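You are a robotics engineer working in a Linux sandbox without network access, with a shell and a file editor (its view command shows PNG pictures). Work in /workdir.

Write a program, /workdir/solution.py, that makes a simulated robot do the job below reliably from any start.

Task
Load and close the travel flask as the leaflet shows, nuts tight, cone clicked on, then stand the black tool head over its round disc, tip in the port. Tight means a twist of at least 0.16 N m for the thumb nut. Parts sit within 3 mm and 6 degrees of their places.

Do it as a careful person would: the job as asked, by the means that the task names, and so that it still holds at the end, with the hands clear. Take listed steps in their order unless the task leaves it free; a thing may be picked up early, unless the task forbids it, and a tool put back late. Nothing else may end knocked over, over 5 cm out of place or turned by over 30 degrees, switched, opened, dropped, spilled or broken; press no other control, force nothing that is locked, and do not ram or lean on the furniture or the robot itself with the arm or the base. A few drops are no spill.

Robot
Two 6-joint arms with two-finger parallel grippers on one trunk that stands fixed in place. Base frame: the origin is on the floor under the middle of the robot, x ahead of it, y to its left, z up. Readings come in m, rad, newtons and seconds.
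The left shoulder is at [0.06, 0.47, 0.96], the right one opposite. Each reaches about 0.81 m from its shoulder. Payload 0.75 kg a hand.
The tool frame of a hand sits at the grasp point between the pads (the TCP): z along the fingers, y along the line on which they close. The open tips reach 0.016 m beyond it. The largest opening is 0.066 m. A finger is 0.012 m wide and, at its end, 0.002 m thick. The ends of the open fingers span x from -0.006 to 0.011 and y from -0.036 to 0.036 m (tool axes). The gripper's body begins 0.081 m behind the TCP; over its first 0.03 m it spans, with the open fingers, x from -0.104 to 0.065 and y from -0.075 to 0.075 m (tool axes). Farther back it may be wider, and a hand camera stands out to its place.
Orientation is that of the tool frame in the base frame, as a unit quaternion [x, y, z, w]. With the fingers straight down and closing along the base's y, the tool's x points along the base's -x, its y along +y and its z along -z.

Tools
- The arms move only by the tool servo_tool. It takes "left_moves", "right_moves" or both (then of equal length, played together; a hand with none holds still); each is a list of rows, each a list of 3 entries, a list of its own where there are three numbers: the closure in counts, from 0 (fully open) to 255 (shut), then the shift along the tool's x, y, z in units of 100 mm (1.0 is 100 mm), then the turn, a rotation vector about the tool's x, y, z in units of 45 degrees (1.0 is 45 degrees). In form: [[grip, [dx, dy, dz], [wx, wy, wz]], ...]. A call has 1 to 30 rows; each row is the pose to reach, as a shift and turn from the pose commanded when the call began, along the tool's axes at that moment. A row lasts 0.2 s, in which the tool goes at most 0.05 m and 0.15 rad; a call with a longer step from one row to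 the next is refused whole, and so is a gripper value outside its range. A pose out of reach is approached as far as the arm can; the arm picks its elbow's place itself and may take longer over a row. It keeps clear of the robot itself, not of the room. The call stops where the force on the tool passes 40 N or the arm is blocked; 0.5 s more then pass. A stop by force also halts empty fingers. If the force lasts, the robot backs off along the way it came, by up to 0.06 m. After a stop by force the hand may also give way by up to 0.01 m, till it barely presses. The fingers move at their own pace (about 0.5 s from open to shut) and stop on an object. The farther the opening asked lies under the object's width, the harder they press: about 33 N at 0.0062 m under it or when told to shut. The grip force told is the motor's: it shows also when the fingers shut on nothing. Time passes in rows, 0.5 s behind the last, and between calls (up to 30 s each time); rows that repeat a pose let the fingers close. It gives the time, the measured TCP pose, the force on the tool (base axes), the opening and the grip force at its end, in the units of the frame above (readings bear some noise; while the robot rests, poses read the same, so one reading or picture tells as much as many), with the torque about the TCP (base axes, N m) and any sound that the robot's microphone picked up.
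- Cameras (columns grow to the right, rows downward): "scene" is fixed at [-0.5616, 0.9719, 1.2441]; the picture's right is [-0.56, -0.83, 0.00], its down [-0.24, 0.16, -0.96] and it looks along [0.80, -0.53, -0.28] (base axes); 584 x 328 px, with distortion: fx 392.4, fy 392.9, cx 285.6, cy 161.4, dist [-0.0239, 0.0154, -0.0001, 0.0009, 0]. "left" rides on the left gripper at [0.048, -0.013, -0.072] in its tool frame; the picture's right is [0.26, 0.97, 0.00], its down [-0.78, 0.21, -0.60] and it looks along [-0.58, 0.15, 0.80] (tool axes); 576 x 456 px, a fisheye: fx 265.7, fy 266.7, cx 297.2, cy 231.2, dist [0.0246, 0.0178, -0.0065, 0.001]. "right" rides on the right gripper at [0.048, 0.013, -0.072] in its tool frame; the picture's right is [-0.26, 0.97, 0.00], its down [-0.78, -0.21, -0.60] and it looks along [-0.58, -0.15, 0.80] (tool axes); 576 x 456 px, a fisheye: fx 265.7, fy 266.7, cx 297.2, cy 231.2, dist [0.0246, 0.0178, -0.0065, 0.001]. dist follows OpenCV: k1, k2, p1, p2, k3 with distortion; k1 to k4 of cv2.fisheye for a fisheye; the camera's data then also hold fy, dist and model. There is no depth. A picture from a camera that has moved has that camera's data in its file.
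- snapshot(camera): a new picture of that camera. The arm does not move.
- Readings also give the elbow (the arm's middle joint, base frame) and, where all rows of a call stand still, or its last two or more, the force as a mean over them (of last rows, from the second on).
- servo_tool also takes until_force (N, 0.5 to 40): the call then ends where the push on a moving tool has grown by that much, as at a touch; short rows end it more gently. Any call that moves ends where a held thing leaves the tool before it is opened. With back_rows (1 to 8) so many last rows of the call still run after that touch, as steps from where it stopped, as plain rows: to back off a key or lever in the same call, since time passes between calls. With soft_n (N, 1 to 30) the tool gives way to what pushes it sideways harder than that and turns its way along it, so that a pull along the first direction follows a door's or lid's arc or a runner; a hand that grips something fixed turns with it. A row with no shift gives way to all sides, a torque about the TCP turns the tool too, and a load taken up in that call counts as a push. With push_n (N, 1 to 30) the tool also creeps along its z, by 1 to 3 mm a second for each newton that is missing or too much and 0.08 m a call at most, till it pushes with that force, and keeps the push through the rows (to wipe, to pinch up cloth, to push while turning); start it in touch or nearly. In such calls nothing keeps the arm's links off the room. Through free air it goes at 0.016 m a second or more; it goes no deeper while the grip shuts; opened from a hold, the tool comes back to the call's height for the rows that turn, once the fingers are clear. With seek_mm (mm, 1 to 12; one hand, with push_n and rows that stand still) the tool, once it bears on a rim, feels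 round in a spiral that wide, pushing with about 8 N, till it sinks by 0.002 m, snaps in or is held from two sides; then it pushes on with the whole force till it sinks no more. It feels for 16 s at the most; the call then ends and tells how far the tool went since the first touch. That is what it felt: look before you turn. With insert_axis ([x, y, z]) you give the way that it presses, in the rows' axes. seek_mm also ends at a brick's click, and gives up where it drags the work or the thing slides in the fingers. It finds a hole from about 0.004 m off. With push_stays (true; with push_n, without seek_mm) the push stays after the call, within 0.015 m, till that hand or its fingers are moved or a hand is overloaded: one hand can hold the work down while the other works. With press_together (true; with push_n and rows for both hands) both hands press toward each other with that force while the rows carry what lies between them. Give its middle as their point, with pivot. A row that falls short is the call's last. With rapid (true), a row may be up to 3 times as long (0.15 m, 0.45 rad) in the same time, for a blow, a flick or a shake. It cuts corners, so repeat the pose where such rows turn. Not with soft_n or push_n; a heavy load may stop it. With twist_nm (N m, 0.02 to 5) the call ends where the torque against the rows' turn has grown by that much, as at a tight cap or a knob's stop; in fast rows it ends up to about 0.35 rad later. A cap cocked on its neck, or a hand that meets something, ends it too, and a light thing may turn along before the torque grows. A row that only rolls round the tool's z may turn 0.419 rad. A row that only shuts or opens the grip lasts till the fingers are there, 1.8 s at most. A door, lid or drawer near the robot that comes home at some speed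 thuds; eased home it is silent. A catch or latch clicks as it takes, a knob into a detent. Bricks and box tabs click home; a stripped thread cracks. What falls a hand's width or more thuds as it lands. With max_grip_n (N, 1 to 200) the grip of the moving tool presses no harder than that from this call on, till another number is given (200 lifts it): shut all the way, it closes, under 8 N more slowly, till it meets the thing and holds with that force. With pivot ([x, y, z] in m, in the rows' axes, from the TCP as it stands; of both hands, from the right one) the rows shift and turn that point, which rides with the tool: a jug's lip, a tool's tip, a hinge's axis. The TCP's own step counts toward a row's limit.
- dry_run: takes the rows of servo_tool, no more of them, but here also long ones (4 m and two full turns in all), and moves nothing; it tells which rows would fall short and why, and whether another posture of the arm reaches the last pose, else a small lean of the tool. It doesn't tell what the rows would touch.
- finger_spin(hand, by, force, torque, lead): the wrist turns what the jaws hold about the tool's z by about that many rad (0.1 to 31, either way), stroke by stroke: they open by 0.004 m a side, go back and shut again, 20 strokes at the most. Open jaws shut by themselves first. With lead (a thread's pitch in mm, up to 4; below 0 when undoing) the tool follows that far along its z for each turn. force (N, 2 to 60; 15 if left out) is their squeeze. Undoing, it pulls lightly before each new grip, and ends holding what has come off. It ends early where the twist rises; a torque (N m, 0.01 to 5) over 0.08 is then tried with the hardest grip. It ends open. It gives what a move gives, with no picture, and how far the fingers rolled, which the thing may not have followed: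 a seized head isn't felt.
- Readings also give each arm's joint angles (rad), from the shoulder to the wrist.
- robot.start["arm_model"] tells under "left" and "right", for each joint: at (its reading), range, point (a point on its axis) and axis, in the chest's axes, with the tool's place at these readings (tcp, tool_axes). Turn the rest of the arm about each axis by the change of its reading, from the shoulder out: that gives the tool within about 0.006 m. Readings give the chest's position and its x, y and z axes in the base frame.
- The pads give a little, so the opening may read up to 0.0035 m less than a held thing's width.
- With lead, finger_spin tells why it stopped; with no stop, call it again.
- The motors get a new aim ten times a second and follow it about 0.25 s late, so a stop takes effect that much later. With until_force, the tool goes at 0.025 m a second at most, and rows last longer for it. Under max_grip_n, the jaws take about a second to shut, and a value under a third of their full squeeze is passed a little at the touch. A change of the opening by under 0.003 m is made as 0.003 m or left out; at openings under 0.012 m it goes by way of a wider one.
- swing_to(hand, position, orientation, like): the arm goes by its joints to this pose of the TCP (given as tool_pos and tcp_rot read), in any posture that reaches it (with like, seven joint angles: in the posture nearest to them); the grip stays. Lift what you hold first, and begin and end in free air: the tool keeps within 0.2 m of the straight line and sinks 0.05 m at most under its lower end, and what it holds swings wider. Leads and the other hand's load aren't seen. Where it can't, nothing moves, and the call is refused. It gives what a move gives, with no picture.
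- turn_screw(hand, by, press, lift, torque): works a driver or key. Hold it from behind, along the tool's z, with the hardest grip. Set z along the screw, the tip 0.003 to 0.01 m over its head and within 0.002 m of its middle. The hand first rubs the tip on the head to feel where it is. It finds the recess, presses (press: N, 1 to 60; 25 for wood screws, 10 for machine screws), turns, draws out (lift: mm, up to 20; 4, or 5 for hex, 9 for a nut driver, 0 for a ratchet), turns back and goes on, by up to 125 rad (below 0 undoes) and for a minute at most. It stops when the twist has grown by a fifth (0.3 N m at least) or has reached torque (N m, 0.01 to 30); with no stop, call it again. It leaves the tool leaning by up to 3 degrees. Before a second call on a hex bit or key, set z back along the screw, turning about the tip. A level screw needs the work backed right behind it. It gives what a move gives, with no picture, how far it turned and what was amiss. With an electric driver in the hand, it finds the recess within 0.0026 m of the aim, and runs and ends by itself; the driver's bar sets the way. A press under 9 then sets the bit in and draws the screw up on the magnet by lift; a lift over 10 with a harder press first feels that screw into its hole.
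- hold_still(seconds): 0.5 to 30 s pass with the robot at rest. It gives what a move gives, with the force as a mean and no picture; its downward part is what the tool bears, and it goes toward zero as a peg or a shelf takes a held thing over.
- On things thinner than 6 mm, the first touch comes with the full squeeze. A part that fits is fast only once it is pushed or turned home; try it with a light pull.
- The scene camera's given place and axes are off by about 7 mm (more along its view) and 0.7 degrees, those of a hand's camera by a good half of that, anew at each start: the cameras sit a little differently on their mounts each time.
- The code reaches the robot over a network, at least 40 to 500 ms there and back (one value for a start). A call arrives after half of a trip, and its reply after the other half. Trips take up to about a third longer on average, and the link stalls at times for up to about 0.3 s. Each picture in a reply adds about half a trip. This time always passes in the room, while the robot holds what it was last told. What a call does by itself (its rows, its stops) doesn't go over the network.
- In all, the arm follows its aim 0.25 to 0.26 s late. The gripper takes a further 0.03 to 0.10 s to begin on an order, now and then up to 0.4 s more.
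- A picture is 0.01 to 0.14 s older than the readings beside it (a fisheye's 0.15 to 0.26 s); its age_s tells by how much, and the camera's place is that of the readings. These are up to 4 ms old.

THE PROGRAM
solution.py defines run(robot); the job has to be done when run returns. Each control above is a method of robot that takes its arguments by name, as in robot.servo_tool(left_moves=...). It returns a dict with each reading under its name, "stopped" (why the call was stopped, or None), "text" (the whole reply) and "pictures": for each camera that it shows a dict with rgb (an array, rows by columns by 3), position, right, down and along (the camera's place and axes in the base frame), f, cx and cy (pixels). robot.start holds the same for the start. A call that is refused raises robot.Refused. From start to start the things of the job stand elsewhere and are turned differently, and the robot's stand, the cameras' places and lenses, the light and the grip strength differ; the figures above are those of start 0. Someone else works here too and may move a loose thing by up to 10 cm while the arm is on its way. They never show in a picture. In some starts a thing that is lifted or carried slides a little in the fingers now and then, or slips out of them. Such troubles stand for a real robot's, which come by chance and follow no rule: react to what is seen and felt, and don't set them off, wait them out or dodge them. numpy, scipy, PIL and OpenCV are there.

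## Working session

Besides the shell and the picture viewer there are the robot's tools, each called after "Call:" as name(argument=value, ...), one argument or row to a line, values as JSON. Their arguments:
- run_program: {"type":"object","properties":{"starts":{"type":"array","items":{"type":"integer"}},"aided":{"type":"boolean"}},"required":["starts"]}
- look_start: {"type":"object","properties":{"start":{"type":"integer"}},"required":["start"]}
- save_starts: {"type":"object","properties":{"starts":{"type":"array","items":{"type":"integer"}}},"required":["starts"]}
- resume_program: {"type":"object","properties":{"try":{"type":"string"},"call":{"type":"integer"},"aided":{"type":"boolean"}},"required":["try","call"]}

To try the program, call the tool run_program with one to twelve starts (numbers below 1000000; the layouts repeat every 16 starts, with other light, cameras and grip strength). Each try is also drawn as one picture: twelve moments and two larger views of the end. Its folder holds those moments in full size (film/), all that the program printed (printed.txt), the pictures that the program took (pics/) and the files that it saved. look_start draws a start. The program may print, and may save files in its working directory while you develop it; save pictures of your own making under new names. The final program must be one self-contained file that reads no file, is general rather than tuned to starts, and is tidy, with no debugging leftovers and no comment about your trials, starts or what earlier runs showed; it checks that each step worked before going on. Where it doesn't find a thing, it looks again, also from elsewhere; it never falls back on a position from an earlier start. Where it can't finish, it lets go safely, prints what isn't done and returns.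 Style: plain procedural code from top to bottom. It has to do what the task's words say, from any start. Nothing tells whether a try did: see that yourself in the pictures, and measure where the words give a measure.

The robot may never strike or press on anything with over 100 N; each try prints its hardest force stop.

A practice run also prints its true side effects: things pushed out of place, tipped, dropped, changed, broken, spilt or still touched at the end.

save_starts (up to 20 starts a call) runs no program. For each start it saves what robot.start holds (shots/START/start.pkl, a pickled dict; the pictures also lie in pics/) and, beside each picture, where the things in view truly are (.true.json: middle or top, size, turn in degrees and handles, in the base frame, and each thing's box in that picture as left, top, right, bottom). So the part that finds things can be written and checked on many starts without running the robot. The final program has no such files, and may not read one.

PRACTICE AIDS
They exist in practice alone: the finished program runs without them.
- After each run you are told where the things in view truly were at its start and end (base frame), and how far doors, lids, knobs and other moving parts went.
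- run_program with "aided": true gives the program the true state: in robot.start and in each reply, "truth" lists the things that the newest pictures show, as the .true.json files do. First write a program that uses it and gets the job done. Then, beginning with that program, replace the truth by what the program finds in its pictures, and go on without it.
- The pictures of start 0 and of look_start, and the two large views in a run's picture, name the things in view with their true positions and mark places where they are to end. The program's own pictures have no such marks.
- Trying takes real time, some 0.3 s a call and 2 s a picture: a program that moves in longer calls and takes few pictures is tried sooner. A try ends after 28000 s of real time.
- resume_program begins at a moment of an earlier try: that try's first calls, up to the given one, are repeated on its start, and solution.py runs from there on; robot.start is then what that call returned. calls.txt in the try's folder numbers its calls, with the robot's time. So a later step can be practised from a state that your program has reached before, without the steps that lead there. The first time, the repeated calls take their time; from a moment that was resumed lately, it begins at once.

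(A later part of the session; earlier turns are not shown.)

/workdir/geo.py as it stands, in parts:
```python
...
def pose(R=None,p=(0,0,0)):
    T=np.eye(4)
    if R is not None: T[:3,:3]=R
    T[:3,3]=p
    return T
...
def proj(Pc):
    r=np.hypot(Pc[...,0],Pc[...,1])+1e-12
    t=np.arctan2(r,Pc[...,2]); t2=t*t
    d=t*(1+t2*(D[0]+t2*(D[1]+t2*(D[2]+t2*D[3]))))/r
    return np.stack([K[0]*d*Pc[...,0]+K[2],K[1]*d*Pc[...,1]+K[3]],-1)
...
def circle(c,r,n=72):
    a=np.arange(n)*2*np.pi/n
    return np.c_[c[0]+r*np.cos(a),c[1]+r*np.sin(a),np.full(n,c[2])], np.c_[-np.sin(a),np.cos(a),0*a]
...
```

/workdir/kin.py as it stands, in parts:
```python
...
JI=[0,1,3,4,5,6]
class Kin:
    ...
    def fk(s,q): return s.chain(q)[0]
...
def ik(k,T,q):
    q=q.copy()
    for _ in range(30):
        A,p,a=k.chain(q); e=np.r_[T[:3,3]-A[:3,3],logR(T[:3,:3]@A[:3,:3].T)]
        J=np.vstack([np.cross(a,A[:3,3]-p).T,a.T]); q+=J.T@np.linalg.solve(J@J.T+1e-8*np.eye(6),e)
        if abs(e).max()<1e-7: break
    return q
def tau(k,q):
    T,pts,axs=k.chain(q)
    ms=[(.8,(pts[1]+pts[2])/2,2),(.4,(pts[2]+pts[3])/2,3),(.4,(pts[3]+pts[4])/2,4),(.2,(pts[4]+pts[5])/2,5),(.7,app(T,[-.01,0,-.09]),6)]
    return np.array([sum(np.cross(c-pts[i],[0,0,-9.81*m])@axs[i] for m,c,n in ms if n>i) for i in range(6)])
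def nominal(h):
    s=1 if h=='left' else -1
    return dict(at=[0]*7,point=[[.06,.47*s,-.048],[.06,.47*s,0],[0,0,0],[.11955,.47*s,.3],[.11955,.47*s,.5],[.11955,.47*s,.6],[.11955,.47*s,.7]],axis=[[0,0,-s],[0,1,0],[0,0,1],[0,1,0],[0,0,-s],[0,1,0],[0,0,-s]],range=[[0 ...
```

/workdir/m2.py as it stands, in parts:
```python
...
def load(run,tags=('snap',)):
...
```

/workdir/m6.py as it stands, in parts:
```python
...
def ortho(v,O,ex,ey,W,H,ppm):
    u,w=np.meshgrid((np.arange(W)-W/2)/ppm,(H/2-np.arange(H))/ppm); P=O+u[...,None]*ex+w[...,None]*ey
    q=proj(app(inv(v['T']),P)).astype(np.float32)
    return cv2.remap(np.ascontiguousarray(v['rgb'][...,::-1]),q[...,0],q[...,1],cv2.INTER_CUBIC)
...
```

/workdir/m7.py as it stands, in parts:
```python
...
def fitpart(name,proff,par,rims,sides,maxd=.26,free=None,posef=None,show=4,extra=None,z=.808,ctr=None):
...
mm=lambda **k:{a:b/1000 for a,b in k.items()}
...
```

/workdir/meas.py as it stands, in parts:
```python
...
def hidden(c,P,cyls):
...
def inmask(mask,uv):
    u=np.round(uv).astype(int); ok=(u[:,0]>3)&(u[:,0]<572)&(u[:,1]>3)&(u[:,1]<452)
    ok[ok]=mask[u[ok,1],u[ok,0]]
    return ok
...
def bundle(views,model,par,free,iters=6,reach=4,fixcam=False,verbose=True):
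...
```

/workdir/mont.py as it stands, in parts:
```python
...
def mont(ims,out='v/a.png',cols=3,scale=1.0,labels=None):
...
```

View /workdir/v/a.png

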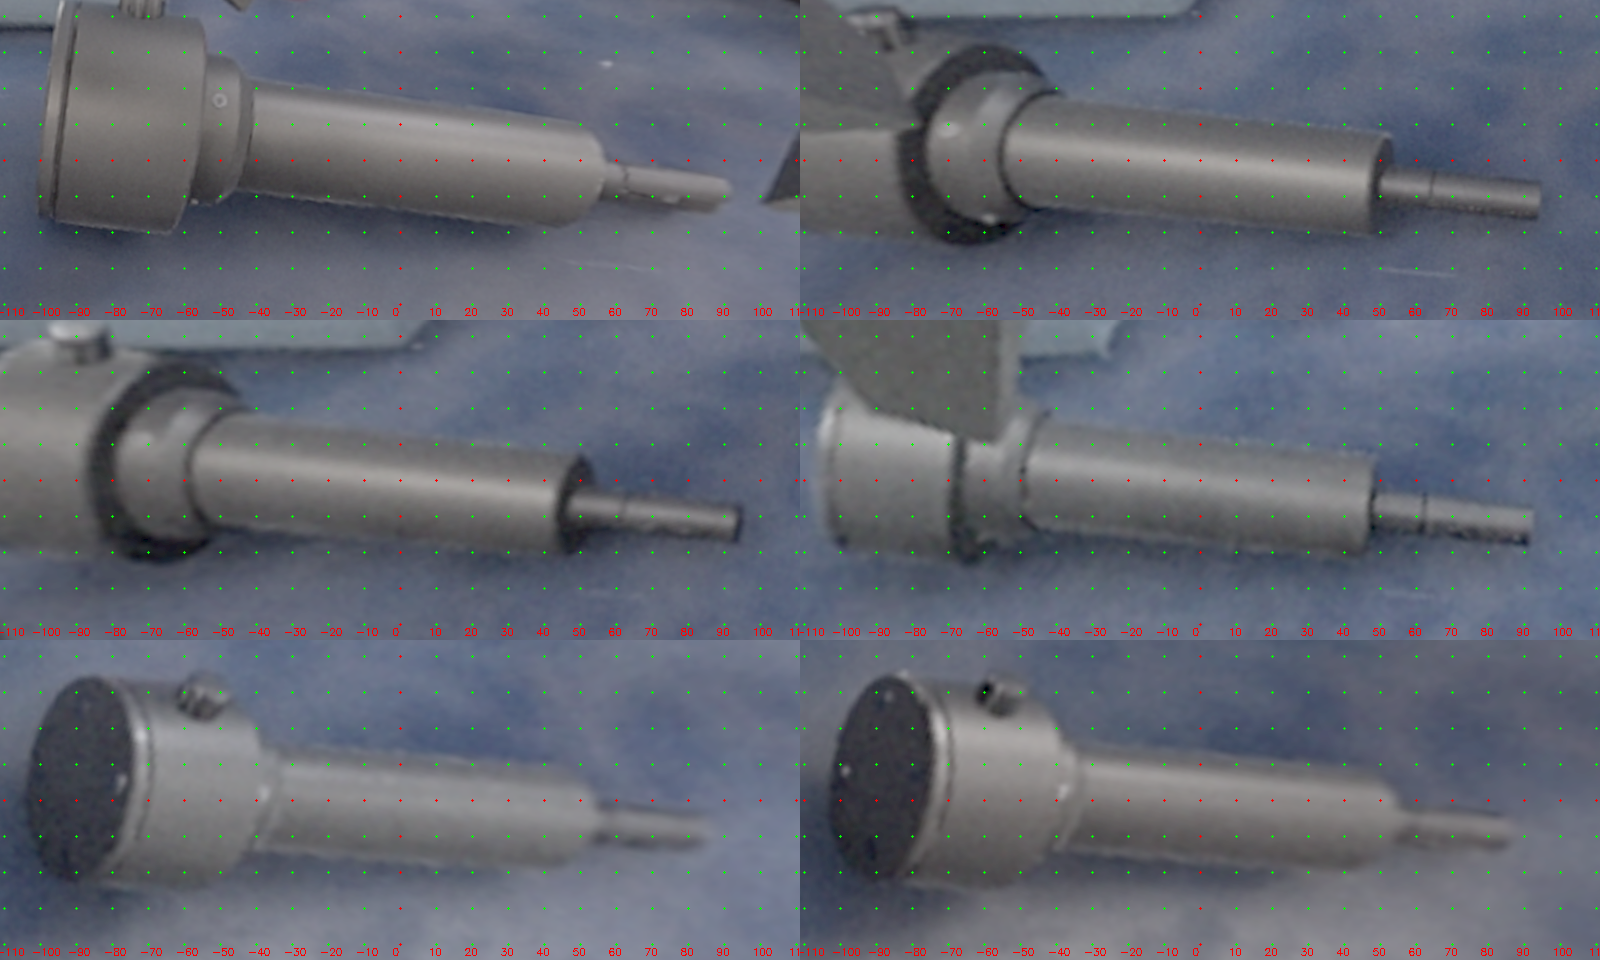

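```bash
cd /workdir && export OMP_NUM_THREADS=1 && cat > m10.py <<'E'
from m7 import *
def posef(p,k):
    d=np.array([p['ax']*10,1,p['az']*10]); d/=np.linalg.norm(d); x=np.cross(d,[0,0,1]); x/=np.linalg.norm(x)
    c=np.array([p[f'x{k}'],p[f'y{k}'],p['zc']])
    return pose(np.c_[x,np.cross(d,x),d],c-.0925*d)
par=mm(a=4.7,b=44,r=14,c=138,s=20,d=150,h=28.5,e=185,zc=822,ax=0,az=12.3)
prof=lambda p:[(0,0),(p['a'],0),(p['a'],p['b']),(p['r'],p['b']),(p['r'],p['c']),(p['s'],p['c']),(p['s'],p['d']),(p['h'],p['d']),(p['h'],p['e']),(0,p['e'])]
for k in range(3): ims=fitpart('tool head',prof,par,[1,3,4,5,6,7,8],[1,3,5,7],maxd=.39,posef=posef,show=3)
def holes(p,T,cam,v): return {f'h{s}':(app(T,circle((0,s*p['hy'],p['h']),p['hr'],16)[0]),circle((0,0,0),1,16)[1],np.ones(16,bool)) for s in(-1,1)}
o=[]
for v in V:
    if v['run']=='005_start12': continue
    F=np.array(v['tr']['small ring lid']['centre'])
    for s in(-1,1):
        c=np.r_[F[0],F[1]+s*.083,.820]; u=proj(app(inv(v['T']),c[None]+np.array([[0,0,0],[.01,0,0],[-.01,0,0],[0,.01,0],[0,-.01,0]])))
        d=c-v['T'][:3,3]; L=np.linalg.norm(d)
        if inmask(v['mask'],u).all() and not hidden(v['T'][:3,3],c[None],[(.415,.18,.8,.9,.1)]).any(): o.append((L,v,c))
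o.sort(key=lambda a:a[0])
for L,v,c in o[:3]:
    im=ortho(v,c,np.array([0,-1.,0]),np.array([1.,0,0]),450,450,8000)
    for a in range(-25,26,5):
        for b in range(-25,26,5): cv2.circle(im,(int(225+a*8),int(225+b*8)),1,(0,255,0) if a and b else (0,0,255),-1)
    ims.append(im)
mont(ims,cols=3)
E
python3 m10.py
```

```text
tool head 25
a=2.68(0.03) b=45.98(0.04) r=14.92(0.02) c=137.78(0.05) s=19.79(0.03) d=152.14(0.05) h=28.14(0.03) e=185.86(0.05) zc=821.98(0.03) ax=1.72(0.05) az=11.49(0.04) x0=605.48(0.04) y0=-4.41(0.04) x1=605.27(0.04) y1=-104.15(0.05) x2=605.03(0.05) y2=-5.50(0.04)
r1:+0.07/0.55 r3:+0.04/0.42 r4:+0.25/0.78 r5:+0.38/1.02 r6:+0.06/0.67 r7:+0.07/0.43 r8:-0.07/0.54 s1-1:+0.08/0.35 s11:+0.21/0.48 s3-1:-0.51/0.54 s31:-0.21/0.48 s5-1:-0.09/0.43 s51:+0.14/0.81 s7-1:+0.37/0.76 s71:+0.20/0.73
tool head 25
a=2.63(0.03) b=45.99(0.04) r=15.02(0.02) c=137.46(0.05) s=19.76(0.03) d=152.25(0.05) h=28.01(0.03) e=185.86(0.05) zc=821.89(0.03) ax=1.83(0.05) az=11.55(0.05) x0=605.58(0.04) y0=-4.38(0.04) x1=605.40(0.04) y1=-104.19(0.05) x2=605.30(0.05) y2=-5.61(0.03)
r1:+0.08/0.54 r3:+0.04/0.42 r4:+0.16/0.68 r5:+0.28/1.04 r6:+0.02/0.66 r7:+0.07/0.40 r8:-0.04/0.52 s1-1:+0.05/0.33 s11:+0.31/0.53 s3-1:-0.45/0.52 s31:-0.29/0.50 s5-1:-0.20/0.49 s51:+0.07/0.76 s7-1:+0.32/0.77 s71:+0.26/0.69
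tool head 25
a=2.63(0.03) b=45.91(0.04) r=15.08(0.02) c=137.12(0.05) s=19.76(0.03) d=152.17(0.05) h=27.98(0.03) e=185.77(0.05) zc=821.82(0.03) ax=1.92(0.05) az=11.53(0.05) x0=605.60(0.04) y0=-4.27(0.04) x1=605.41(0.04) y1=-104.15(0.05) x2=605.53(0.05) y2=-5.70(0.03)
r1:+0.10/0.58 r3:+0.04/0.41 r4:+0.09/0.53 r5:+0.19/1.14 r6:+0.03/0.62 r7:+0.08/0.38 r8:-0.07/0.50 s1-1:+0.09/0.33 s11:+0.35/0.53 s3-1:-0.40/0.48 s31:-0.34/0.53 s5-1:-0.28/0.50 s51:+0.10/0.74 s7-1:+0.34/0.77 s71:+0.25/0.71
```

View /workdir/v/a.png

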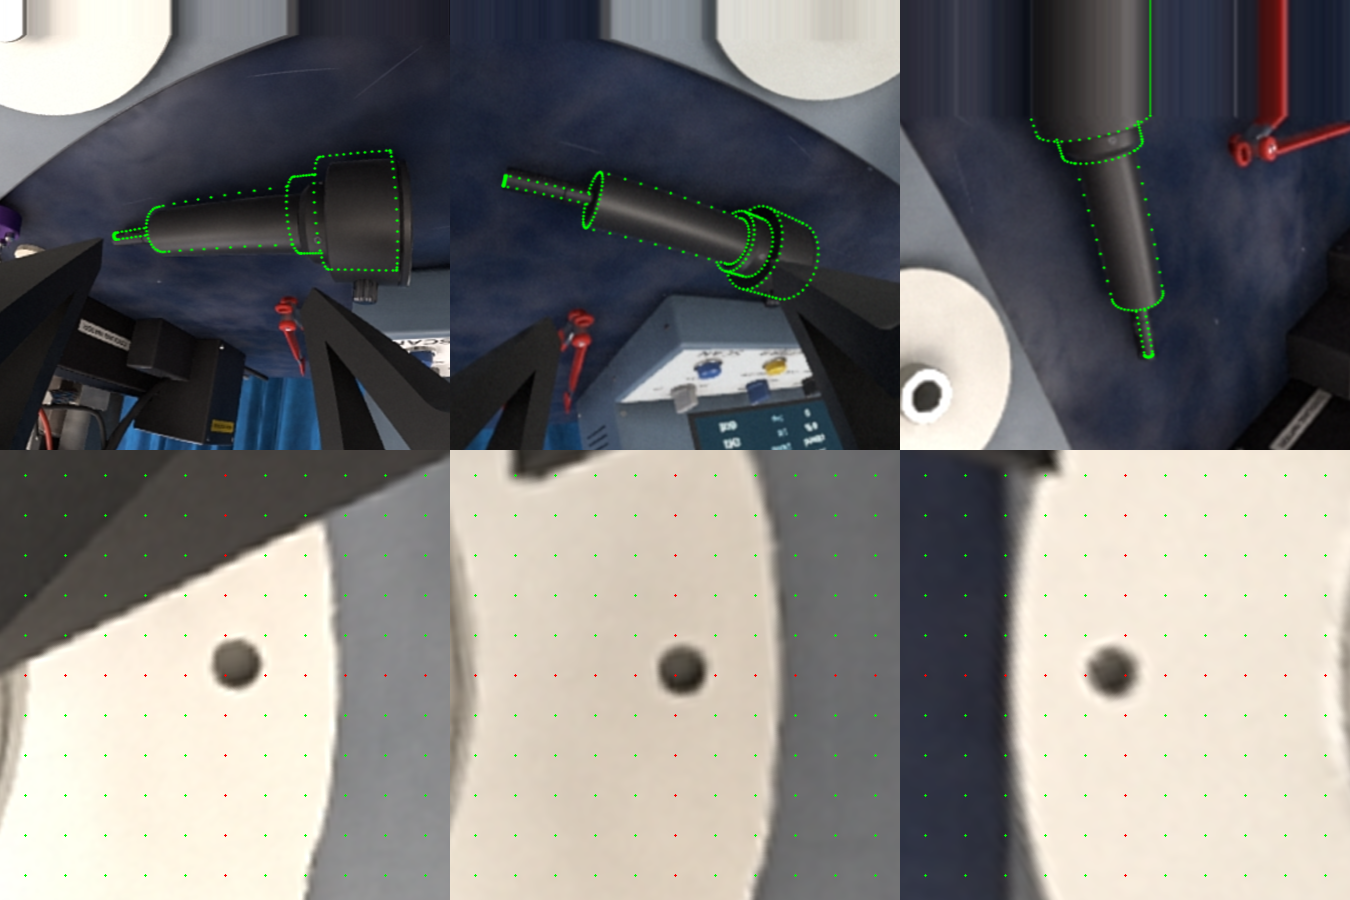

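```bash
cd /workdir && export OMP_NUM_THREADS=1
cat > m11.py <<'E'
from m6 import *
ims=[]
for nm in('teal mini puck','purple mini puck','orange mini puck','port cone','thumb nut','small round disc'):
  for run in('004_start3','005_start9','005_start12'):
    o=[]
    for v in V:
        if nm not in v['tr'] or v['run']!=run: continue
        t=v['tr'][nm]; c=np.array(t['centre']); r=max(t['size'])*.4; u=proj(app(inv(v['T']),c[None]+np.array([[0,0,0],[r,0,0],[-r,0,0],[0,r,0],[0,-r,0]])))
        if inmask(v['mask'],u).all() and not hidden(v['T'][:3,3],c[None],[(*v['tr']['travel flask']['centre'][:2],.8,.9,.11)])[0]: o.append((np.linalg.norm(c-v['T'][:3,3]),v,u[0],r))
    o.sort(key=lambda a:a[0])
    for L,v,u,r in o[:1]:
        w=int(r*4.5*266/L); ims.append(cv2.resize(cv2.getRectSubPix(np.ascontiguousarray(v['rgb'][...,::-1]),(w,w),(float(u[0]),float(u[1]))),(250,250),interpolation=cv2.INTER_CUBIC))
mont(ims,cols=6)
ims=[]
for s in range(16): ims.append(cv2.imread(f'shots/{s}/pics/000_left.png')[:330])
mont(ims,out='v/b.png',cols=4,scale=.68)
E
python3 m11.py
```

```text
(no output)
```

View /workdir/v/a.png

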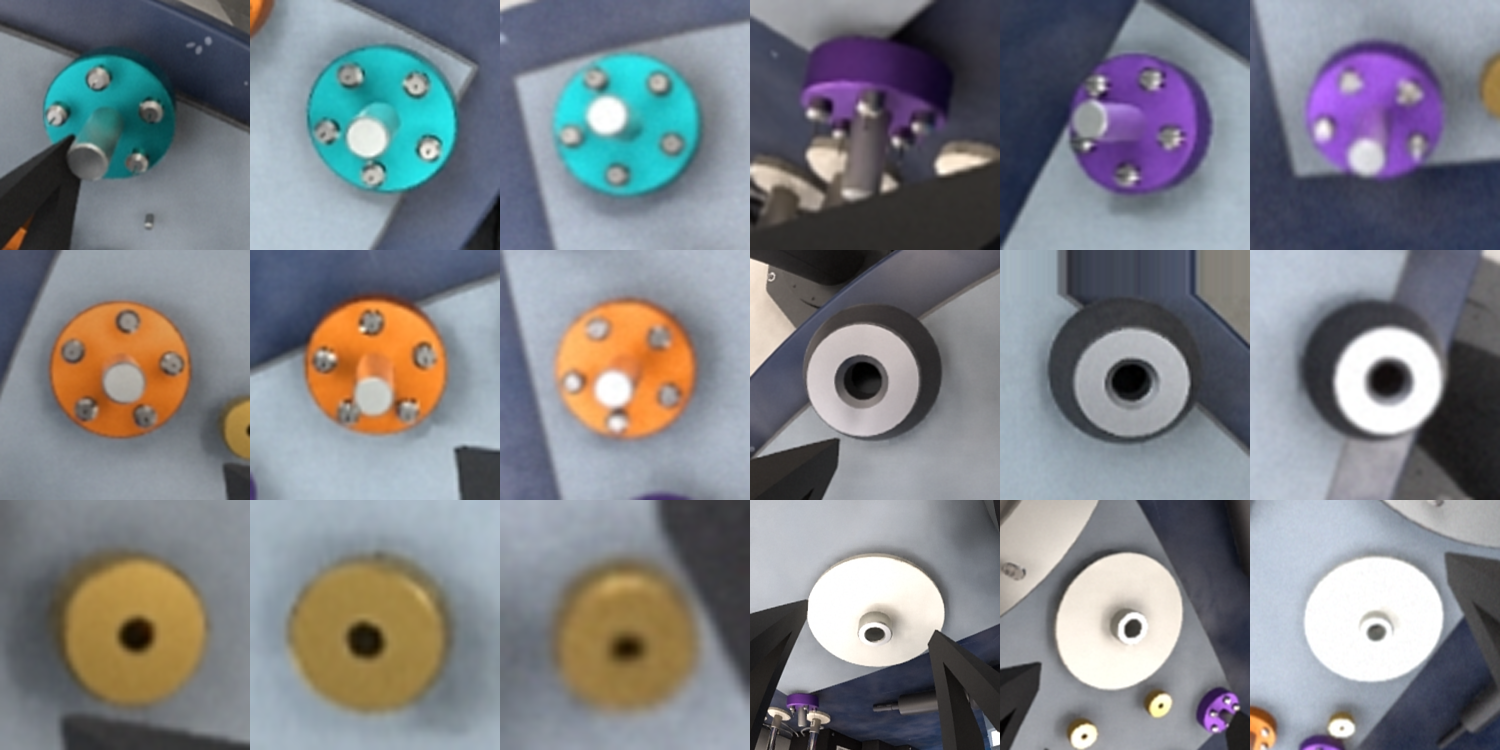

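View /workdir/v/b.png

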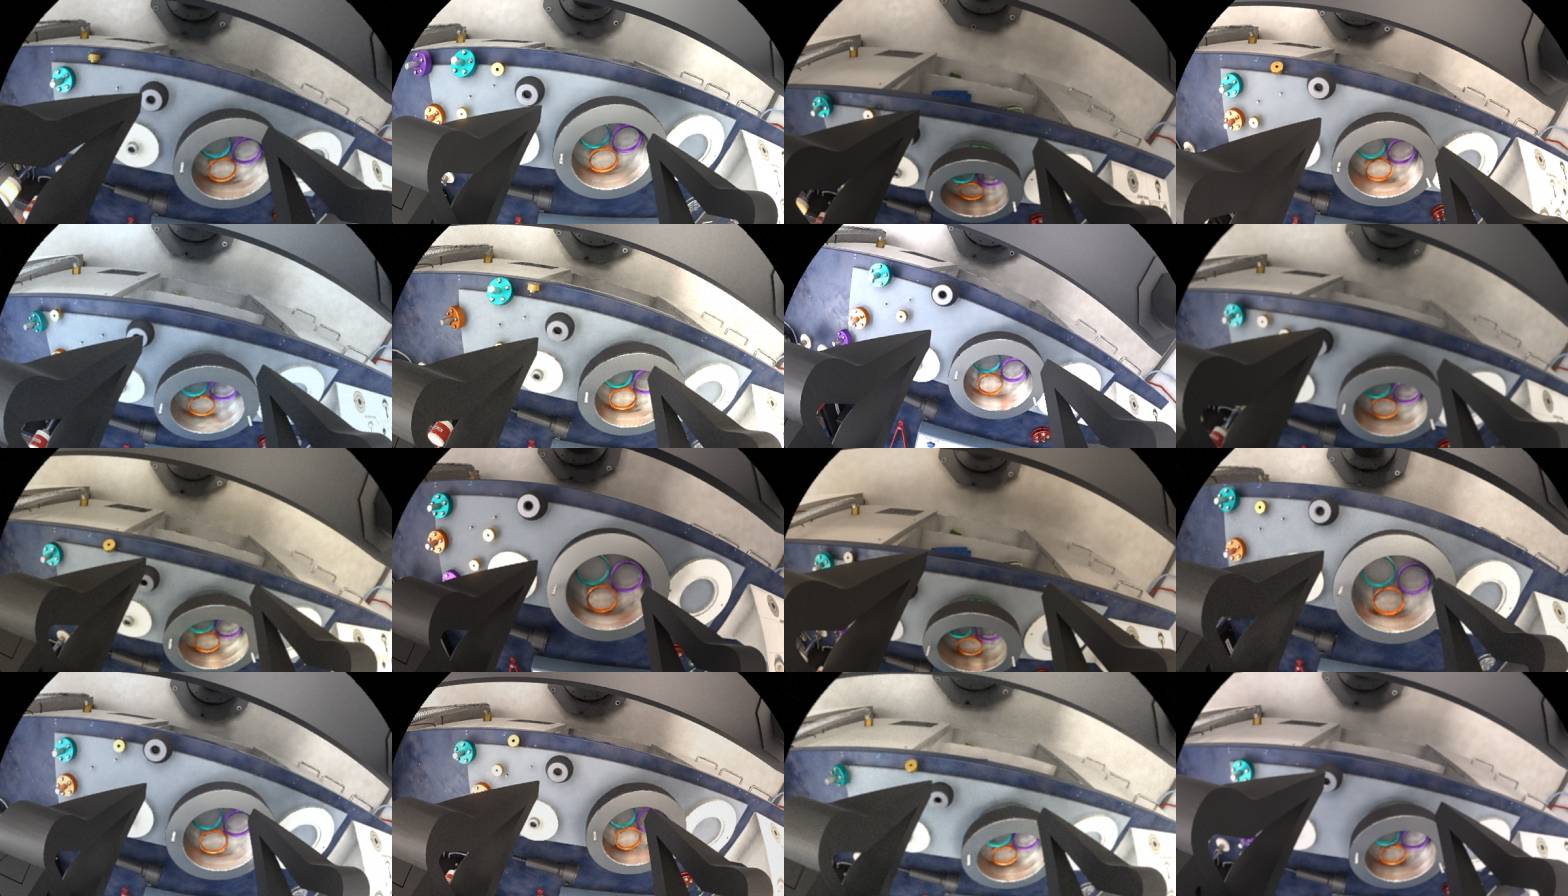

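```bash
cd /workdir && export OMP_NUM_THREADS=1 && cat m3.py exp_fric.py && python3 m3.py 2>&1 | tail -30
```

```text
from m2 import *
def tau(k,q):
    T,pts,axs=k.chain(q)
    ms=[(.8,(pts[1]+pts[2])/2,2),(.4,(pts[2]+pts[3])/2,3),(.4,(pts[3]+pts[4])/2,4),(.2,(pts[4]+pts[5])/2,5),(.7,app(T,[-.01,0,-.09]),6)]
    return np.array([sum(np.cross(c-pts[i],[0,0,-9.81*m])@axs[i] for m,c,n in ms if n>i) for i in range(6)])
for run in('005_start9','005_start12'):
    log,views=load(run); Ts=pickle.load(open(f'T_{run}.pkl','rb'))
    for v,T in zip(views,Ts): v['T']=T
    for h in('left','right'):
        k=Kin(log[0][1]['arm_model'][h]); V=[v for v in views if v['h']==h]
        M0=np.mean([inv(toolpose(v['rd'],h))@v['T0'] for v in V],0); u,_,w=np.linalg.svd(M0[:3,:3]); M0[:3,:3]=u@w
        Q=np.array([np.array(v['rd'][h+'_joint angles'])[JI] for v in V]); TA=np.array([tau(k,q) for q in Q])
        dq=np.sign(np.diff(np.vstack([k.q0,Q]),axis=0))
        def res(x,mode):
            r=[]
            for v,q,t,s in zip(V,Q,TA,dq):
                d=x[:6]+(mode>=1)*x[12:18]*t+(mode>=2)*x[18:24]*s+(mode>=3)*(x[24:30]*np.sin(q)+x[30:36]*np.cos(q))
                A=(nudge(x[36:42]) if mode>=4 else np.eye(4))@k.fk(q+d)@inv(k.fk(q))@v['T0']@inv(M0)@nudge(x[6:12])@M0
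                E=inv(A)@v['T']; r.append(np.r_[E[:3,3]*1000,logR(E[:3,:3])*200])
            return np.r_[np.ravel(r),x*np.r_[[5]*6,[100]*3,[50]*3,[10]*30]]
        for mode in range(5):
            s=least_squares(res,np.zeros(42),args=(mode,),loss='soft_l1',f_scale=.5); r=s.fun[:-42].reshape(-1,6)
            print(run,h,mode,'mad',np.round(1.48*np.median(abs(r),0),2))
            if mode in(2,4):
                x=s.x; print('   off',np.round(np.degrees(x[:6]),2),'mount',np.round(x[6:9]*1000,1),np.round(np.degrees(x[9:12]),2),'comp',np.round(np.degrees(x[12:18]),2),'back',np.round(np.degrees(x[18:24]),2))
            if mode==4: print('   sin',np.round(np.degrees(x[24:30]),2),'cos',np.round(np.degrees(x[30:36]),2),'base',np.round(x[36:39]*1000,1),np.round(np.degrees(x[39:42]),2))
from kin import *
def run(robot):
    log=[('start',robot.start)]; rng=np.random.default_rng(0)
    cmd={}
    def swing(h,p,R):
        try: r=robot.swing_to(hand=h,position=list(p),orientation=Rot.from_matrix(R).as_quat().tolist()); cmd[h]=pose(R,p); log.append(('swing',dict(r,cmd=dict(cmd)))); return True
        except robot.Refused as e: print('refused',h,p,e); return False
    def servo(h,Ts,tag,g=0,**kw):
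        rows=[]
        for T in Ts:
            E=inv(cmd[h])@T; rows.append([g,(E[:3,3]*10).tolist(),(logR(E[:3,:3])/(np.pi/4)).tolist()])
        r=robot.servo_tool(**{h+'_moves':rows},**kw); cmd[h]=Ts[-1]; log.append((tag,dict(r,cmd=dict(cmd)))); return r
    def snap(h,tag='snap'):
        log.append(('hold',dict(robot.hold_still(seconds=1.),cmd=dict(cmd)))); log.append((tag,robot.snapshot(camera=h)))
    h='left'; k=Kin(nominal(h))
    swing('right',[.3,-.35,1.1],tilted(0))
    swing(h,[.40,.18,1.0],tilted(-40)); q=ik(k,cmd[h],np.array(log[-1][1]['left_joint angles'])[JI])
    for j in range(6):
        for s in [1]*12+[-1]*20+[1]*8:
            q[j]+=s*(.002 if j in(1,2) else .001); servo(h,[k.fk(q)]*3,f'step{j}')
    for n in range(24):
        q1=q+rng.uniform(-1,1,6)*[.15,.08,.08,.3,.3,.6]
        T=k.fk(q1)
        if T[2,3]<.99: continue
        servo(h,[k.fk(q+(q1-q)*t) for t in np.linspace(0,1,9)[1:]]+[T]*3,'big'); servo(h,[k.fk(q1+(q-q1)*t) for t in np.linspace(0,1,9)[1:]]+[k.fk(q)]*3,'big')
    # each gripper seen by the other camera
    Rr=Rot.from_euler('x',0).as_matrix()
    Z=np.array([0,1,0.]); X=np.array([0,0,-1.]); Rr=np.c_[X,np.cross(Z,X),Z]; Rr=rv([-.6,0,0])@Rr
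    swing(h,[.25,.06,1.08],tilted(0)); swing('right',[.25,-.06,1.10],Rr)
    for yaw,g in((0,0),(-90,0),(-90,255),(-180,255),(0,255)):
        swing(h,[.25,.06,1.08],tilted(yaw)); servo(h,[cmd[h]]*2,'grip',g); snap('right','side')
    pickle.dump(log,open('log.pkl','wb'))
005_start9 left 2 mad [1.29 1.02 0.51 0.49 0.82 0.44]
   off [-0.46 -0.02 -0.78  1.02  0.63 -1.43] mount [ 4.3  1.  -6.7] [-0.18  0.25 -0.03] comp [-0.    0.02  0.08  0.33  0.09  5.65] back [-0.04 -0.02  0.01 -0.    0.   -0.05]
005_start9 left 3 mad [1.08 0.72 0.56 0.53 0.71 0.42]
005_start9 left 4 mad [1.11 0.68 0.56 0.4  0.79 0.31]
   off [-1.56  2.81 -2.37  1.71 -0.02 -1.29] mount [3.9 0.7 0.7] [-0.14  0.1  -0.04] comp [-0.   -0.65  0.85  3.75  0.75 -1.62] back [-0.03 -0.03 -0.01  0.    0.   -0.03]
   sin [ 0.9   4.29 -0.14  2.41 -0.63 -0.06] cos [ 0.98  1.4  -0.31 -0.54 -0.66 -0.01] base [13.  -3.9 16.7] [-0.31 -0.64  0.02]
005_start9 right 0 mad [0.59 0.62 0.9  0.29 0.53 0.27]
005_start9 right 1 mad [0.43 0.48 0.6  0.31 0.36 0.31]
005_start9 right 2 mad [0.36 0.55 0.53 0.29 0.38 0.32]
   off [ 1.17 -0.56  1.27 -2.13 -0.48  2.63] mount [-1.5  0.5 -3.4] [-0.5  -0.1   0.06] comp [-0.    0.06 -0.4   0.36  0.18  6.11] back [-0.01  0.    0.04  0.    0.02  0.01]
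005_start9 right 3 mad [0.37 0.51 0.33 0.32 0.36 0.31]
005_start9 right 4 mad [0.39 0.39 0.4  0.21 0.31 0.23]
   off [ 0.31 -0.02 -1.37 -2.72 -1.27  2.32] mount [-1.9  0.4 -0.2] [-0.46 -0.1   0.01] comp [ 0.   -0.03  0.28  0.88  0.44  1.57] back [-0.01  0.01  0.02 -0.    0.01 -0.  ]
   sin [ 0.55  0.56 -0.26  0.44  0.2  -0.02] cos [ 0.58  0.3  -0.58  0.52 -0.47  0.04] base [-11.5  -7.9   6.5] [-0.38  0.49 -0.26]
005_start12 left 0 mad [0.59 1.06 0.44 0.35 0.4  0.32]
005_start12 left 1 mad [0.63 0.92 0.4  0.4  0.43 0.35]
005_start12 left 2 mad [0.63 0.82 0.38 0.36 0.41 0.34]
   off [-1.11 -0.59 -1.    2.71  0.45  1.33] mount [ 4.9  1.2 -7.4] [-0.28 -0.43 -0.03] comp [0.   0.02 0.18 0.16 0.09 0.93] back [-0.01  0.    0.02 -0.01 -0.01 -0.03]
005_start12 left 3 mad [0.51 0.84 0.47 0.36 0.43 0.32]
005_start12 left 4 mad [0.6  0.7  0.5  0.34 0.5  0.23]
   off [-1.2   0.39 -1.69  2.45  0.17  1.59] mount [ 4.7  0.8 -4.7] [-0.26 -0.53 -0.02] comp [ 0.    0.04  0.29  2.26  0.69 -1.05] back [-0.02 -0.    0.01 -0.   -0.01 -0.01]
   sin [ 0.45 -0.25  0.56  1.44 -0.25 -0.09] cos [ 0.5  -1.   -0.2   0.04 -0.53 -0.07] base [-2.4  2.5  6.6] [0.06 0.31 0.37]
005_start12 right 0 mad [1.15 0.62 1.38 0.6  0.68 0.48]
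005_start12 right 1 mad [1.25 0.76 0.83 0.65 0.59 0.54]
005_start12 right 2 mad [1.18 0.66 0.85 0.63 0.66 0.46]
   off [-0.05 -0.51  1.02  0.77  0.68  0.15] mount [ 1.1  0.4 -4.5] [-0.29 -0.07 -0.  ] comp [-0.    0.06 -0.4   0.44  0.77 11.  ] back [ 0.03 -0.06 -0.08  0.01 -0.07  0.04]
005_start12 right 3 mad [1.15 0.73 0.47 0.6  0.55 0.53]
005_start12 right 4 mad [0.63 0.66 0.34 0.38 0.36 0.33]
   off [ 0.21  0.35  0.4   1.28 -0.18 -0.32] mount [ 0.7  0.1 -2. ] [-0.26 -0.07 -0.02] comp [ 0.    0.1  -0.31  0.94  0.7   0.7 ] back [ 0.02 -0.02 -0.02  0.02 -0.02  0.05]
   sin [-0.69 -0.61 -0.04  0.41  0.   -0.  ] cos [-0.32  0.49 -0.27 -0.11 -0.23  0.13] base [ 1.3 -5.2  8.1] [-0.09 -0.41  0.07]
```

```bash
cd /workdir && export OMP_NUM_THREADS=1 && cat > m12.py <<'E'
from kin import *
log=pickle.load(open('runs/006_start3/log.pkl','rb')); k=Kin(nominal('left'))
prev=None; rows=[]
for t,r in log:
    if 'cmd' not in r or 'left' not in r['cmd']: continue
    q=np.array(r['left_joint angles'])[JI]; qc=ik(k,r['cmd']['left'],q)
    if t=='big' : rows.append((qc-prev,q-qc,tau(k,q),r['left_wrist_force'],r['left_ft_torque']))
    if t.startswith('step'):
        j=int(t[4]); 
        if t!=last: print('\n',t,end=': ')
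        print(int(round((q-qc)[j]*1e4)),end=' ')
    prev=qc; last=t
print()
for d,e,t,f,m in rows[:26]: print(np.round(d*1e3).astype(int),np.round(e*1e3,1),np.round(t,2),f)
D=np.array([r[0] for r in rows]); E=np.array([r[1] for r in rows]); TA=np.array([r[2] for r in rows])
for j in range(6):
    ok=abs(D[:,j])>.035; A=np.c_[np.ones(len(D)),np.sign(D[:,j]),TA[:,j]-TA[:,j].mean(),np.clip(D[:,j],-1,1)][ok]; x=np.linalg.lstsq(A,E[ok,j],rcond=None)[0]; print(j,np.round(x*1e3,2),np.round((E[ok,j]-A@x).std()*1e3,2),TA[:,j].mean().round(2))
for run in('005_start9','005_start12'):
  log=pickle.load(open(f'runs/{run}/log.pkl','rb'))
  for h,hh in(('left',0),('right',1)):
    k=Kin(nominal(h)); rows=[]; prev=None
    for t,r in log:
        if t in('swing',) and (r['cmd'][1,3]>-5):
            q=np.array(r[h+'_joint angles'])[JI]
            if np.linalg.norm(k.fk(q)[:3,3]-r['cmd'][:3,3])>.03: continue
            qc=ik(k,r['cmd'],q)
            if prev is not None: rows.append((qc-prev,q-qc,tau(k,q)))
            prev=qc
    D,E,TA=[np.array([r[i] for r in rows]) for i in range(3)]
    for j in range(6):
        ok=abs(D[:,j])>.06; A=np.c_[np.ones(len(D)),np.sign(D[:,j]),TA[:,j],np.sign(D[:,j])*abs(TA[:,j])][ok]; x=np.linalg.lstsq(A[:,1:3],E[ok,j],rcond=None)[0]; print(run,h,j,np.round(x*1e3,2),np.round((E[ok,j]-A[:,1:3]@x).std()*1e3,2),end=' | ')
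    print()
E
python3 m12.py
```

```text
 step0: 18 8 -2 -12 -22 -32 -42 -42 -52 -42 -52 -62 -52 -42 -32 -22 -12 -2 8 18 28 38 48 28 38 48 38 48 18 28 38 48 38 28 18 8 -2 -12 -22 -32 
 step1: 112 92 72 82 62 62 92 72 92 72 72 52 82 102 122 142 162 182 202 222 242 262 272 292 272 292 312 332 322 342 322 322 292 272 252 232 212 192 172 152 
 step2: 70 50 100 80 80 90 90 70 50 80 60 40 80 100 100 120 140 160 130 150 150 160 120 130 110 100 120 140 120 90 60 60 40 40 20 30 60 40 20 20 
 step3: -10 -20 -30 -40 -50 -60 -70 -80 0 -10 -20 -30 -20 -10 0 10 20 30 20 30 40 50 10 20 30 0 10 20 30 40 50 30 20 10 0 -10 -20 -30 -10 -20 
 step4: -8 -18 -28 32 22 12 2 -8 -18 -28 -38 22 32 42 52 62 72 72 62 72 82 92 62 72 82 92 102 -8 2 12 22 12 2 -8 -18 -28 52 42 32 2 
 step5: -41 -51 -61 -71 -61 -71 -81 -91 -101 -111 -121 -111 -101 -91 -81 -71 -61 -51 -41 -31 -21 -11 -1 9 19 29 39 -11 -1 9 19 29 19 9 -1 -11 -21 -31 -41 -51 
[  41  -37  -73 -290  188  495] [ -5.3  31.   14.4   6.1   1.3 -11.4] [ 0.    7.    3.98  0.27 -0.04 -0.02] [0.1, 0.3, -3.4]
[ -41   37   73  290 -188 -495] [ 5.8  9.2  2.  -7.   4.2  5.9] [ 0.    7.16  4.06  0.01  0.06 -0.  ] [0.5, 0.1, 3.0]
[  32   37    7  261  190 -597] [-3.2  6.5  4.  -6.  -5.3  2.6] [ 0.    7.13  3.84 -0.25 -0.14  0.02] [0.2, 0.3, 1.7]
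[ -32  -37   -7 -261 -190  597] [ 2.8 29.2 13.   7.   2.2 -5.1] [ 0.    7.23  4.02 -0.01  0.03  0.  ] [3.7, -2.9, -1.9]
[ 107  -75   37 -195  218   50] [-3.4 31.8  0.2  0.6  0.3 -5.8] [ 0.    6.71  3.9   0.17 -0.11 -0.01] [6.5, -5.2, 0.7]
[-107   75  -37  195 -218  -50] [ 2.8  8.2 16.  -0.   0.2  1.9] [ 0.    7.14  4.04  0.    0.05 -0.  ] [-6.3, 5.5, -2.0]
[ -60  -12  -75 -225  102  177] [ 2.9 18.6 14.5  5.4  0.8 -4.7] [ 0.    7.13  4.05  0.2   0.02 -0.02] [-3.9, 2.2, -3.5]
[  60   12   75  225 -102 -177] [-4.2  8.2  4.  -2.   2.2  1.9] [ 0.    7.15  4.06  0.    0.06 -0.  ] [1.4, -1.1, 2.2]
[ 35 -19  80 289 111 181] [-3.8 27.8  2.4 -5.5 -2.1 -5.6] [ 0.    6.96  3.86 -0.22 -0.11  0.02] [6.1, -5.4, 0.2]
[ -35   19  -80 -289 -111 -181] [ 3.8  8.2 16.   3.   4.2  3.9] [ 0.    7.14  4.04 -0.    0.04  0.  ] [-5.3, 3.9, -1.9]
[  57  -18  -58  133   15 -228] [-3.7 26.  15.4 -3.9  3.   6.6] [ 0.    7.19  4.1  -0.12  0.08  0.01] [0.1, -0.1, -3.0]
[ -57   18   58 -133  -15  228] [ 3.8  8.2  4.   0.  -0.8 -5.1] [ 0.    7.16  4.06  0.    0.06 -0.  ] [1.1, -1.2, 2.0]
[  28  -26  -17  234 -164  148] [-4.5 32.1 10.3 -7.2  6.9 -5.9] [ 0.    7.29  4.21 -0.17  0.19  0.02] [0.1, -0.9, -3.5]
[ -28   26   17 -234  164 -148] [ 2.8  6.2  2.   5.  -0.8  0.9] [ 0.    7.15  4.06 -0.    0.06  0.  ] [1.1, -0.2, 3.6]
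[ -49  -56   -8  178 -162 -538] [ 4.  27.2 13.9 -4.8 -2.2  4.5] [ 0.    7.12  4.23 -0.17  0.21  0.  ] [3.8, -4.1, -0.9]
[  49   56    8 -178  162  538] [-4.2  8.2  6.  -2.   0.2 -5.1] [ 0.    7.15  4.06  0.    0.06 -0.  ] [-1.4, 1.3, 1.8]
[ -29  -48  -65   48 -121  206] [ 1.4 29.4 18.5 -1.2  3.  -6.5] [ 0.    7.19  4.24 -0.02  0.22  0.01] [1.1, -0.4, -3.2]
[  29   48   65  -48  121 -206] [-4.2  9.2 -0.   2.   0.2  0.9] [ 0.    7.16  4.06 -0.    0.06  0.  ] [0.9, 0.6, 1.8]
[135  -6  41  -2  18 343] [ -4.9  17.6   2.8   1.5   0.6 -11. ] [ 0.    7.09  3.98  0.02  0.   -0.  ] [3.7, -4.3, 1.9]
[-135    6  -41    2  -18 -343] [ 5.8  9.2 16.  -2.   0.2  7.9] [ 0.    7.14  4.04  0.    0.05 -0.  ] [-6.7, 3.6, -2.0]
[128  75 -78 218 289 549] [-3.4  4.3 23.6 -3.2 -7.5 -8.7] [ 0.    7.27  3.79 -0.14 -0.2   0.  ] [-5.6, 7.2, -1.3]
[-128  -75   78 -218 -289 -549] [ 2.8 32.2  2.   5.   2.2  1.9] [ 0.    7.26  4.03 -0.    0.04  0.  ] [5.4, -4.7, 0.3]
[  77    2   69 -260  205 -520] [-3.6 27.2  1.3  2.4 -1.6  7.9] [ 0.    6.97  3.76  0.18 -0.2  -0.01] [5.0, -5.7, 0.6]
[ -77   -2  -69  260 -205  520] [ 5.8 25.2 16.  -3.   2.2 -8.1] [ 0.    7.21  4.02  0.    0.03 -0.  ] [-1.7, -0.5, -3.4]
[ 116  -44  -60 -127   52   65] [-3.6 31.1 17.1  0.   1.5 -1. ] [ 0.    7.07  4.09  0.11  0.07 -0.01] [1.5, 0.3, -4.0]
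[-116   44   60  127  -52  -65] [ 3.8  6.2  6.  -3.  -0.8  1.9] [ 0.    7.15  4.06  0.    0.06 -0.  ] [0.0, 0.1, 0.8]
0 [-0.06 -4.96  0.   12.78] 1.08 0.0
1 [ 18.84  -9.62  -3.3  -31.61] 1.49 7.12
2 [ 9.59 -6.62 -2.36 -9.21] 2.16 4.02
3 [ -0.19   0.45   4.51 -17.11] 2.11 -0.01
4 [  0.49   0.8   10.28 -10.02] 2.07 0.02
5 [-1.18 -3.33  5.67 -6.42] 2.31 0.0
005_start9 left 0 [-4.73  0.  ] 2.29 | 005_start9 left 1 [-11.33   2.53] 2.75 | 005_start9 left 2 [-10.92   2.26] 2.36 | 005_start9 left 3 [-3.56  6.86] 2.64 | 005_start9 left 4 [-1.61 15.85] 2.75 | 005_start9 left 5 [-7.49 20.36] 3.01 | 
005_start9 right 0 [-3.91  0.  ] 2.63 | 005_start9 right 1 [-12.52   2.42] 2.79 | 005_start9 right 2 [-8.13  2.4 ] 4.5 | 005_start9 right 3 [-3.53  2.1 ] 2.37 | 005_start9 right 4 [-3.24  7.75] 3.53 | 005_start9 right 5 [ -7.82 -18.11] 2.83 | 
005_start12 left 0 [-2.8  0. ] 1.32 | 005_start12 left 1 [-11.88   2.37] 2.47 | 005_start12 left 2 [-10.16   2.59] 3.2 | 005_start12 left 3 [-2.2  8.3] 2.81 | 005_start12 left 4 [-2.52  3.41] 2.96 | 005_start12 left 5 [  -6.52 -111.22] 2.71 | 
005_start12 right 0 [-5.65  0.  ] 1.97 | 005_start12 right 1 [-10.64   2.47] 2.21 | 005_start12 right 2 [-9.68  2.38] 2.49 | 005_start12 right 3 [-2.22  9.9 ] 2.73 | 005_start12 right 4 [-3.49 12.56] 2.44 | 005_start12 right 5 [ -7.3  -21.25] 3.24 | 
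```

```bash
cd /workdir && export OMP_NUM_THREADS=1 && cat > m13.py <<'E'
from m2 import *
for run in('005_start9','005_start12'):
    log,views=load(run); Ts=pickle.load(open(f'T_{run}.pkl','rb'))
    for v,T in zip(views,Ts): v['T']=T
    p=dict(par,ro=.097,lro=.097,lrr=.0565,dz=.816,ri=.0688)
    if run=='005_start12': views=[v for v in views if v['h']=='right' or abs(v['tr']['small ring lid']['centre'][1]-.305)<.002]
    bundle(views,model,p,['bw','bl','br','ro','ri','lz','lro','lrr','dr','dz'],iters=6,reach=3)
    print([ (int(np.median(v['rgb'][v['rgb'].max(2)<70]))) for v in views[:40]])
log=pickle.load(open('runs/005_start9/log.pkl','rb'))
for k in(1,2): print({a:b for a,b in log[k][1].items() if a not in('truth','pictures','cmd')})
print({a:b for a,b in log[3][1]['pictures']['left'].items() if a!='rgb'})
E
python3 m13.py
```

```text
bw=109.27(0.01) bl=-379.53(0.03) br=330.00(0.04) ro=96.77(0.01) ri=67.90(0.01) lz=820.46(0.03) lro=96.31(0.01) lrr=56.65(0.01) dr=55.13(0.01) dz=817.38(0.02)
b0:+0.04/0.19 b1:+0.03/0.12 b2:+0.05/0.27 b3:-0.07/0.25 do:+0.00/0.12 fi:-0.14/0.63 fo:+0.02/0.20 lo:+0.06/0.22 lr:-0.12/0.37
[39, 24, 33, 32, 29, 39, 37, 38, 33, 32, 29, 29, 32, 28, 33, 34, 35, 27, 34, 33, 28, 37, 28, 29, 27, 29, 30, 30, 32, 29, 30, 30, 26, 27, 30, 28, 27, 35, 38, 39]
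bw=109.30(0.01) bl=-379.59(0.03) br=330.00(0.03) ro=96.77(0.01) ri=67.97(0.01) lz=820.55(0.03) lro=96.37(0.01) lrr=56.63(0.01) dr=55.63(0.01) dz=817.06(0.02)
b0:+0.03/0.24 b1:+0.02/0.13 b2:+0.03/0.17 b3:-0.01/0.18 do:+0.02/0.22 fi:-0.13/0.73 fo:+0.01/0.25 lo:+0.07/0.24 lr:-0.13/0.44
[41, 29, 36, 35, 32, 38, 40, 45, 38, 30, 33, 34, 32, 38, 37, 42, 36, 39, 39, 39, 36, 31, 40, 41, 41, 33, 40, 40, 31, 35, 42, 45, 40, 34, 37, 34, 40, 34, 42, 45]
{'stopped': None, 'text': 'clock: 1.6\nleft_tool_pos: [0.3674, 0.3592, 0.9891]\nleft_tcp_rot: [-0.568, 0.823, -0.022, 0.01]\nleft_wrist_force: [6.7, -3.5, 1.4]\nleft_ft_torque: [0.14, 0.06, -0.09]\nleft_width: 0.0659\nleft_gripper_force: 0.1\nleft_joint angles: [0.34, -0.108, 0.0, 1.934, 0.01, 1.267, 1.545]\nleft_elbow: [0.0849, 0.461, 1.265]\nright_tool_pos: [0.3148, -0.1615, 1.0941]\nright_tcp_rot: [-0.001, 1.0, -0.008, -0.005]\nright_wrist_force: [0.8, 1.2, 0.3]\nright_ft_torque: [-0.01, 0.05, 0.03]\nright_width: 0.0659\nright_gripper_force: 0.1\nright_joint angles: [0.88, 0.164, 0.0, 1.248, 0.0, 1.749, 0.878]\nright_elbow: [0.129, -0.387, 1.2459]\nchest position: [0.0001, -0.0001, 0.96]\nchest axes: [[1.0, 0.0001, 0.0], [-0.0001, 1.0, 0.0], [0.0, 0.0, 1.0]]\nhead pan, tilt: [0.028, 0.827]', 'clock': 1.6, 'left_tool_pos': [0.3674, 0.3592, 0.9891], 'left_tcp_rot': [-0.568, 0.823, -0.022, 0.01], 'left_wrist_force': [6.7, -3.5, 1.4], 'left_ft_torque': [0.14, 0.06, -0.09], 'left_width': 0.0659, 'left_gripper_force': 0.1, 'left_joint angles': [0.34, -0.108, 0.0, 1.934, 0.01, 1.267, 1.545], 'left_elbow': [0.0849, 0.461, 1.265], 'right_tool_pos': [0.3148, -0.1615, 1.0941], 'right_tcp_rot': [-0.001, 1.0, -0.008, -0.005], 'right_wrist_force': [0.8, 1.2, 0.3], 'right_ft_torque': [-0.01, 0.05, 0.03], 'right_width': 0.0659, 'right_gripper_force':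 0.1, 'right_joint angles': [0.88, 0.164, 0.0, 1.248, 0.0, 1.749, 0.878], 'right_elbow': [0.129, -0.387, 1.2459], 'chest position': [0.0001, -0.0001, 0.96], 'chest axes': [[1.0, 0.0001, 0.0], [-0.0001, 1.0, 0.0], [0.0, 0.0, 1.0]], 'head pan, tilt': [0.028, 0.827]}
{'stopped': None, 'text': 'clock: 2.8\nleft_tool_pos: [0.3672, 0.3593, 0.9889]\nleft_tcp_rot: [-0.571, 0.82, -0.022, 0.01]\nleft_wrist_force: [3.6, -1.6, 0.6]\nleft_mean force: [4.74, -1.7, 0.36]\nleft_ft_torque: [-0.07, -0.08, -0.05]\nleft_width: 0.0659\nleft_gripper_force: 0.0\nleft_joint angles: [0.34, -0.108, 0.0, 1.936, 0.012, 1.267, 1.552]\nleft_elbow: [0.0849, 0.461, 1.265]\nright_tool_pos: [0.3148, -0.1616, 1.0941]\nright_tcp_rot: [-0.001, 1.0, -0.008, -0.005]\nright_wrist_force: [0.8, 0.7, 0.6]\nright_mean force: [0.74, 1.19, 1.32]\nright_ft_torque: [-0.03, 0.06, 0.0]\nright_width: 0.0659\nright_gripper_force: 0.1\nright_joint angles: [0.88, 0.164, 0.0, 1.248, 0.0, 1.749, 0.878]\nright_elbow: [0.129, -0.387, 1.2459]\nchest position: [0.0001, -0.0001, 0.96]\nchest axes: [[1.0, 0.0, 0.0], [0.0, 1.0, 0.0], [0.0, 0.0, 1.0]]\nhead pan, tilt: [0.028, 0.827]', 'clock': 2.8, 'left_tool_pos': [0.3672, 0.3593, 0.9889], 'left_tcp_rot': [-0.571, 0.82, -0.022, 0.01], 'left_wrist_force': [3.6, -1.6, 0.6], 'left_mean force': [4.74, -1.7, 0.36], 'left_ft_torque': [-0.07, -0.08, -0.05], 'left_width': 0.0659, 'left_gripper_force': 0.0, 'left_joint angles': [0.34, -0.108, 0.0, 1.936, 0.012, 1.267, 1.552], 'left_elbow': [0.0849, 0.461, 1.265], 'right_tool_pos': [0.3148, -0.1616, 1.0941], 'right_tcp_rot': [-0.001, 1.0, -0.008, -0.005], 'right_wrist_force': [0.8, 0.7, 0.6], 'right_mean force': [0.74, 1.19, 1.32], 'right_ft_torque': [-0.03, 0.06, 0.0], 'right_width': 0.0659, 'right_gripper_force': 0.1, 'right_joint angles':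 [0.88, 0.164, 0.0, 1.248, 0.0, 1.749, 0.878], 'right_elbow': [0.129, -0.387, 1.2459], 'chest position': [0.0001, -0.0001, 0.96], 'chest axes': [[1.0, 0.0, 0.0], [0.0, 1.0, 0.0], [0.0, 0.0, 1.0]], 'head pan, tilt': [0.028, 0.827]}
{'position': array([0.3586, 0.3123, 1.0613]), 'right': array([-0.9947,  0.0932, -0.0436]), 'down': array([0.0511, 0.8145, 0.5779]), 'along': array([ 0.0894,  0.5726, -0.815 ]), 'f': 265.7, 'cx': 297.2, 'cy': 231.2, 'fy': 266.7, 'dist': array([ 0.0246,  0.0178, -0.0065,  0.001 ]), 'model': 'fisheye', 'age_s': 0.247}
```

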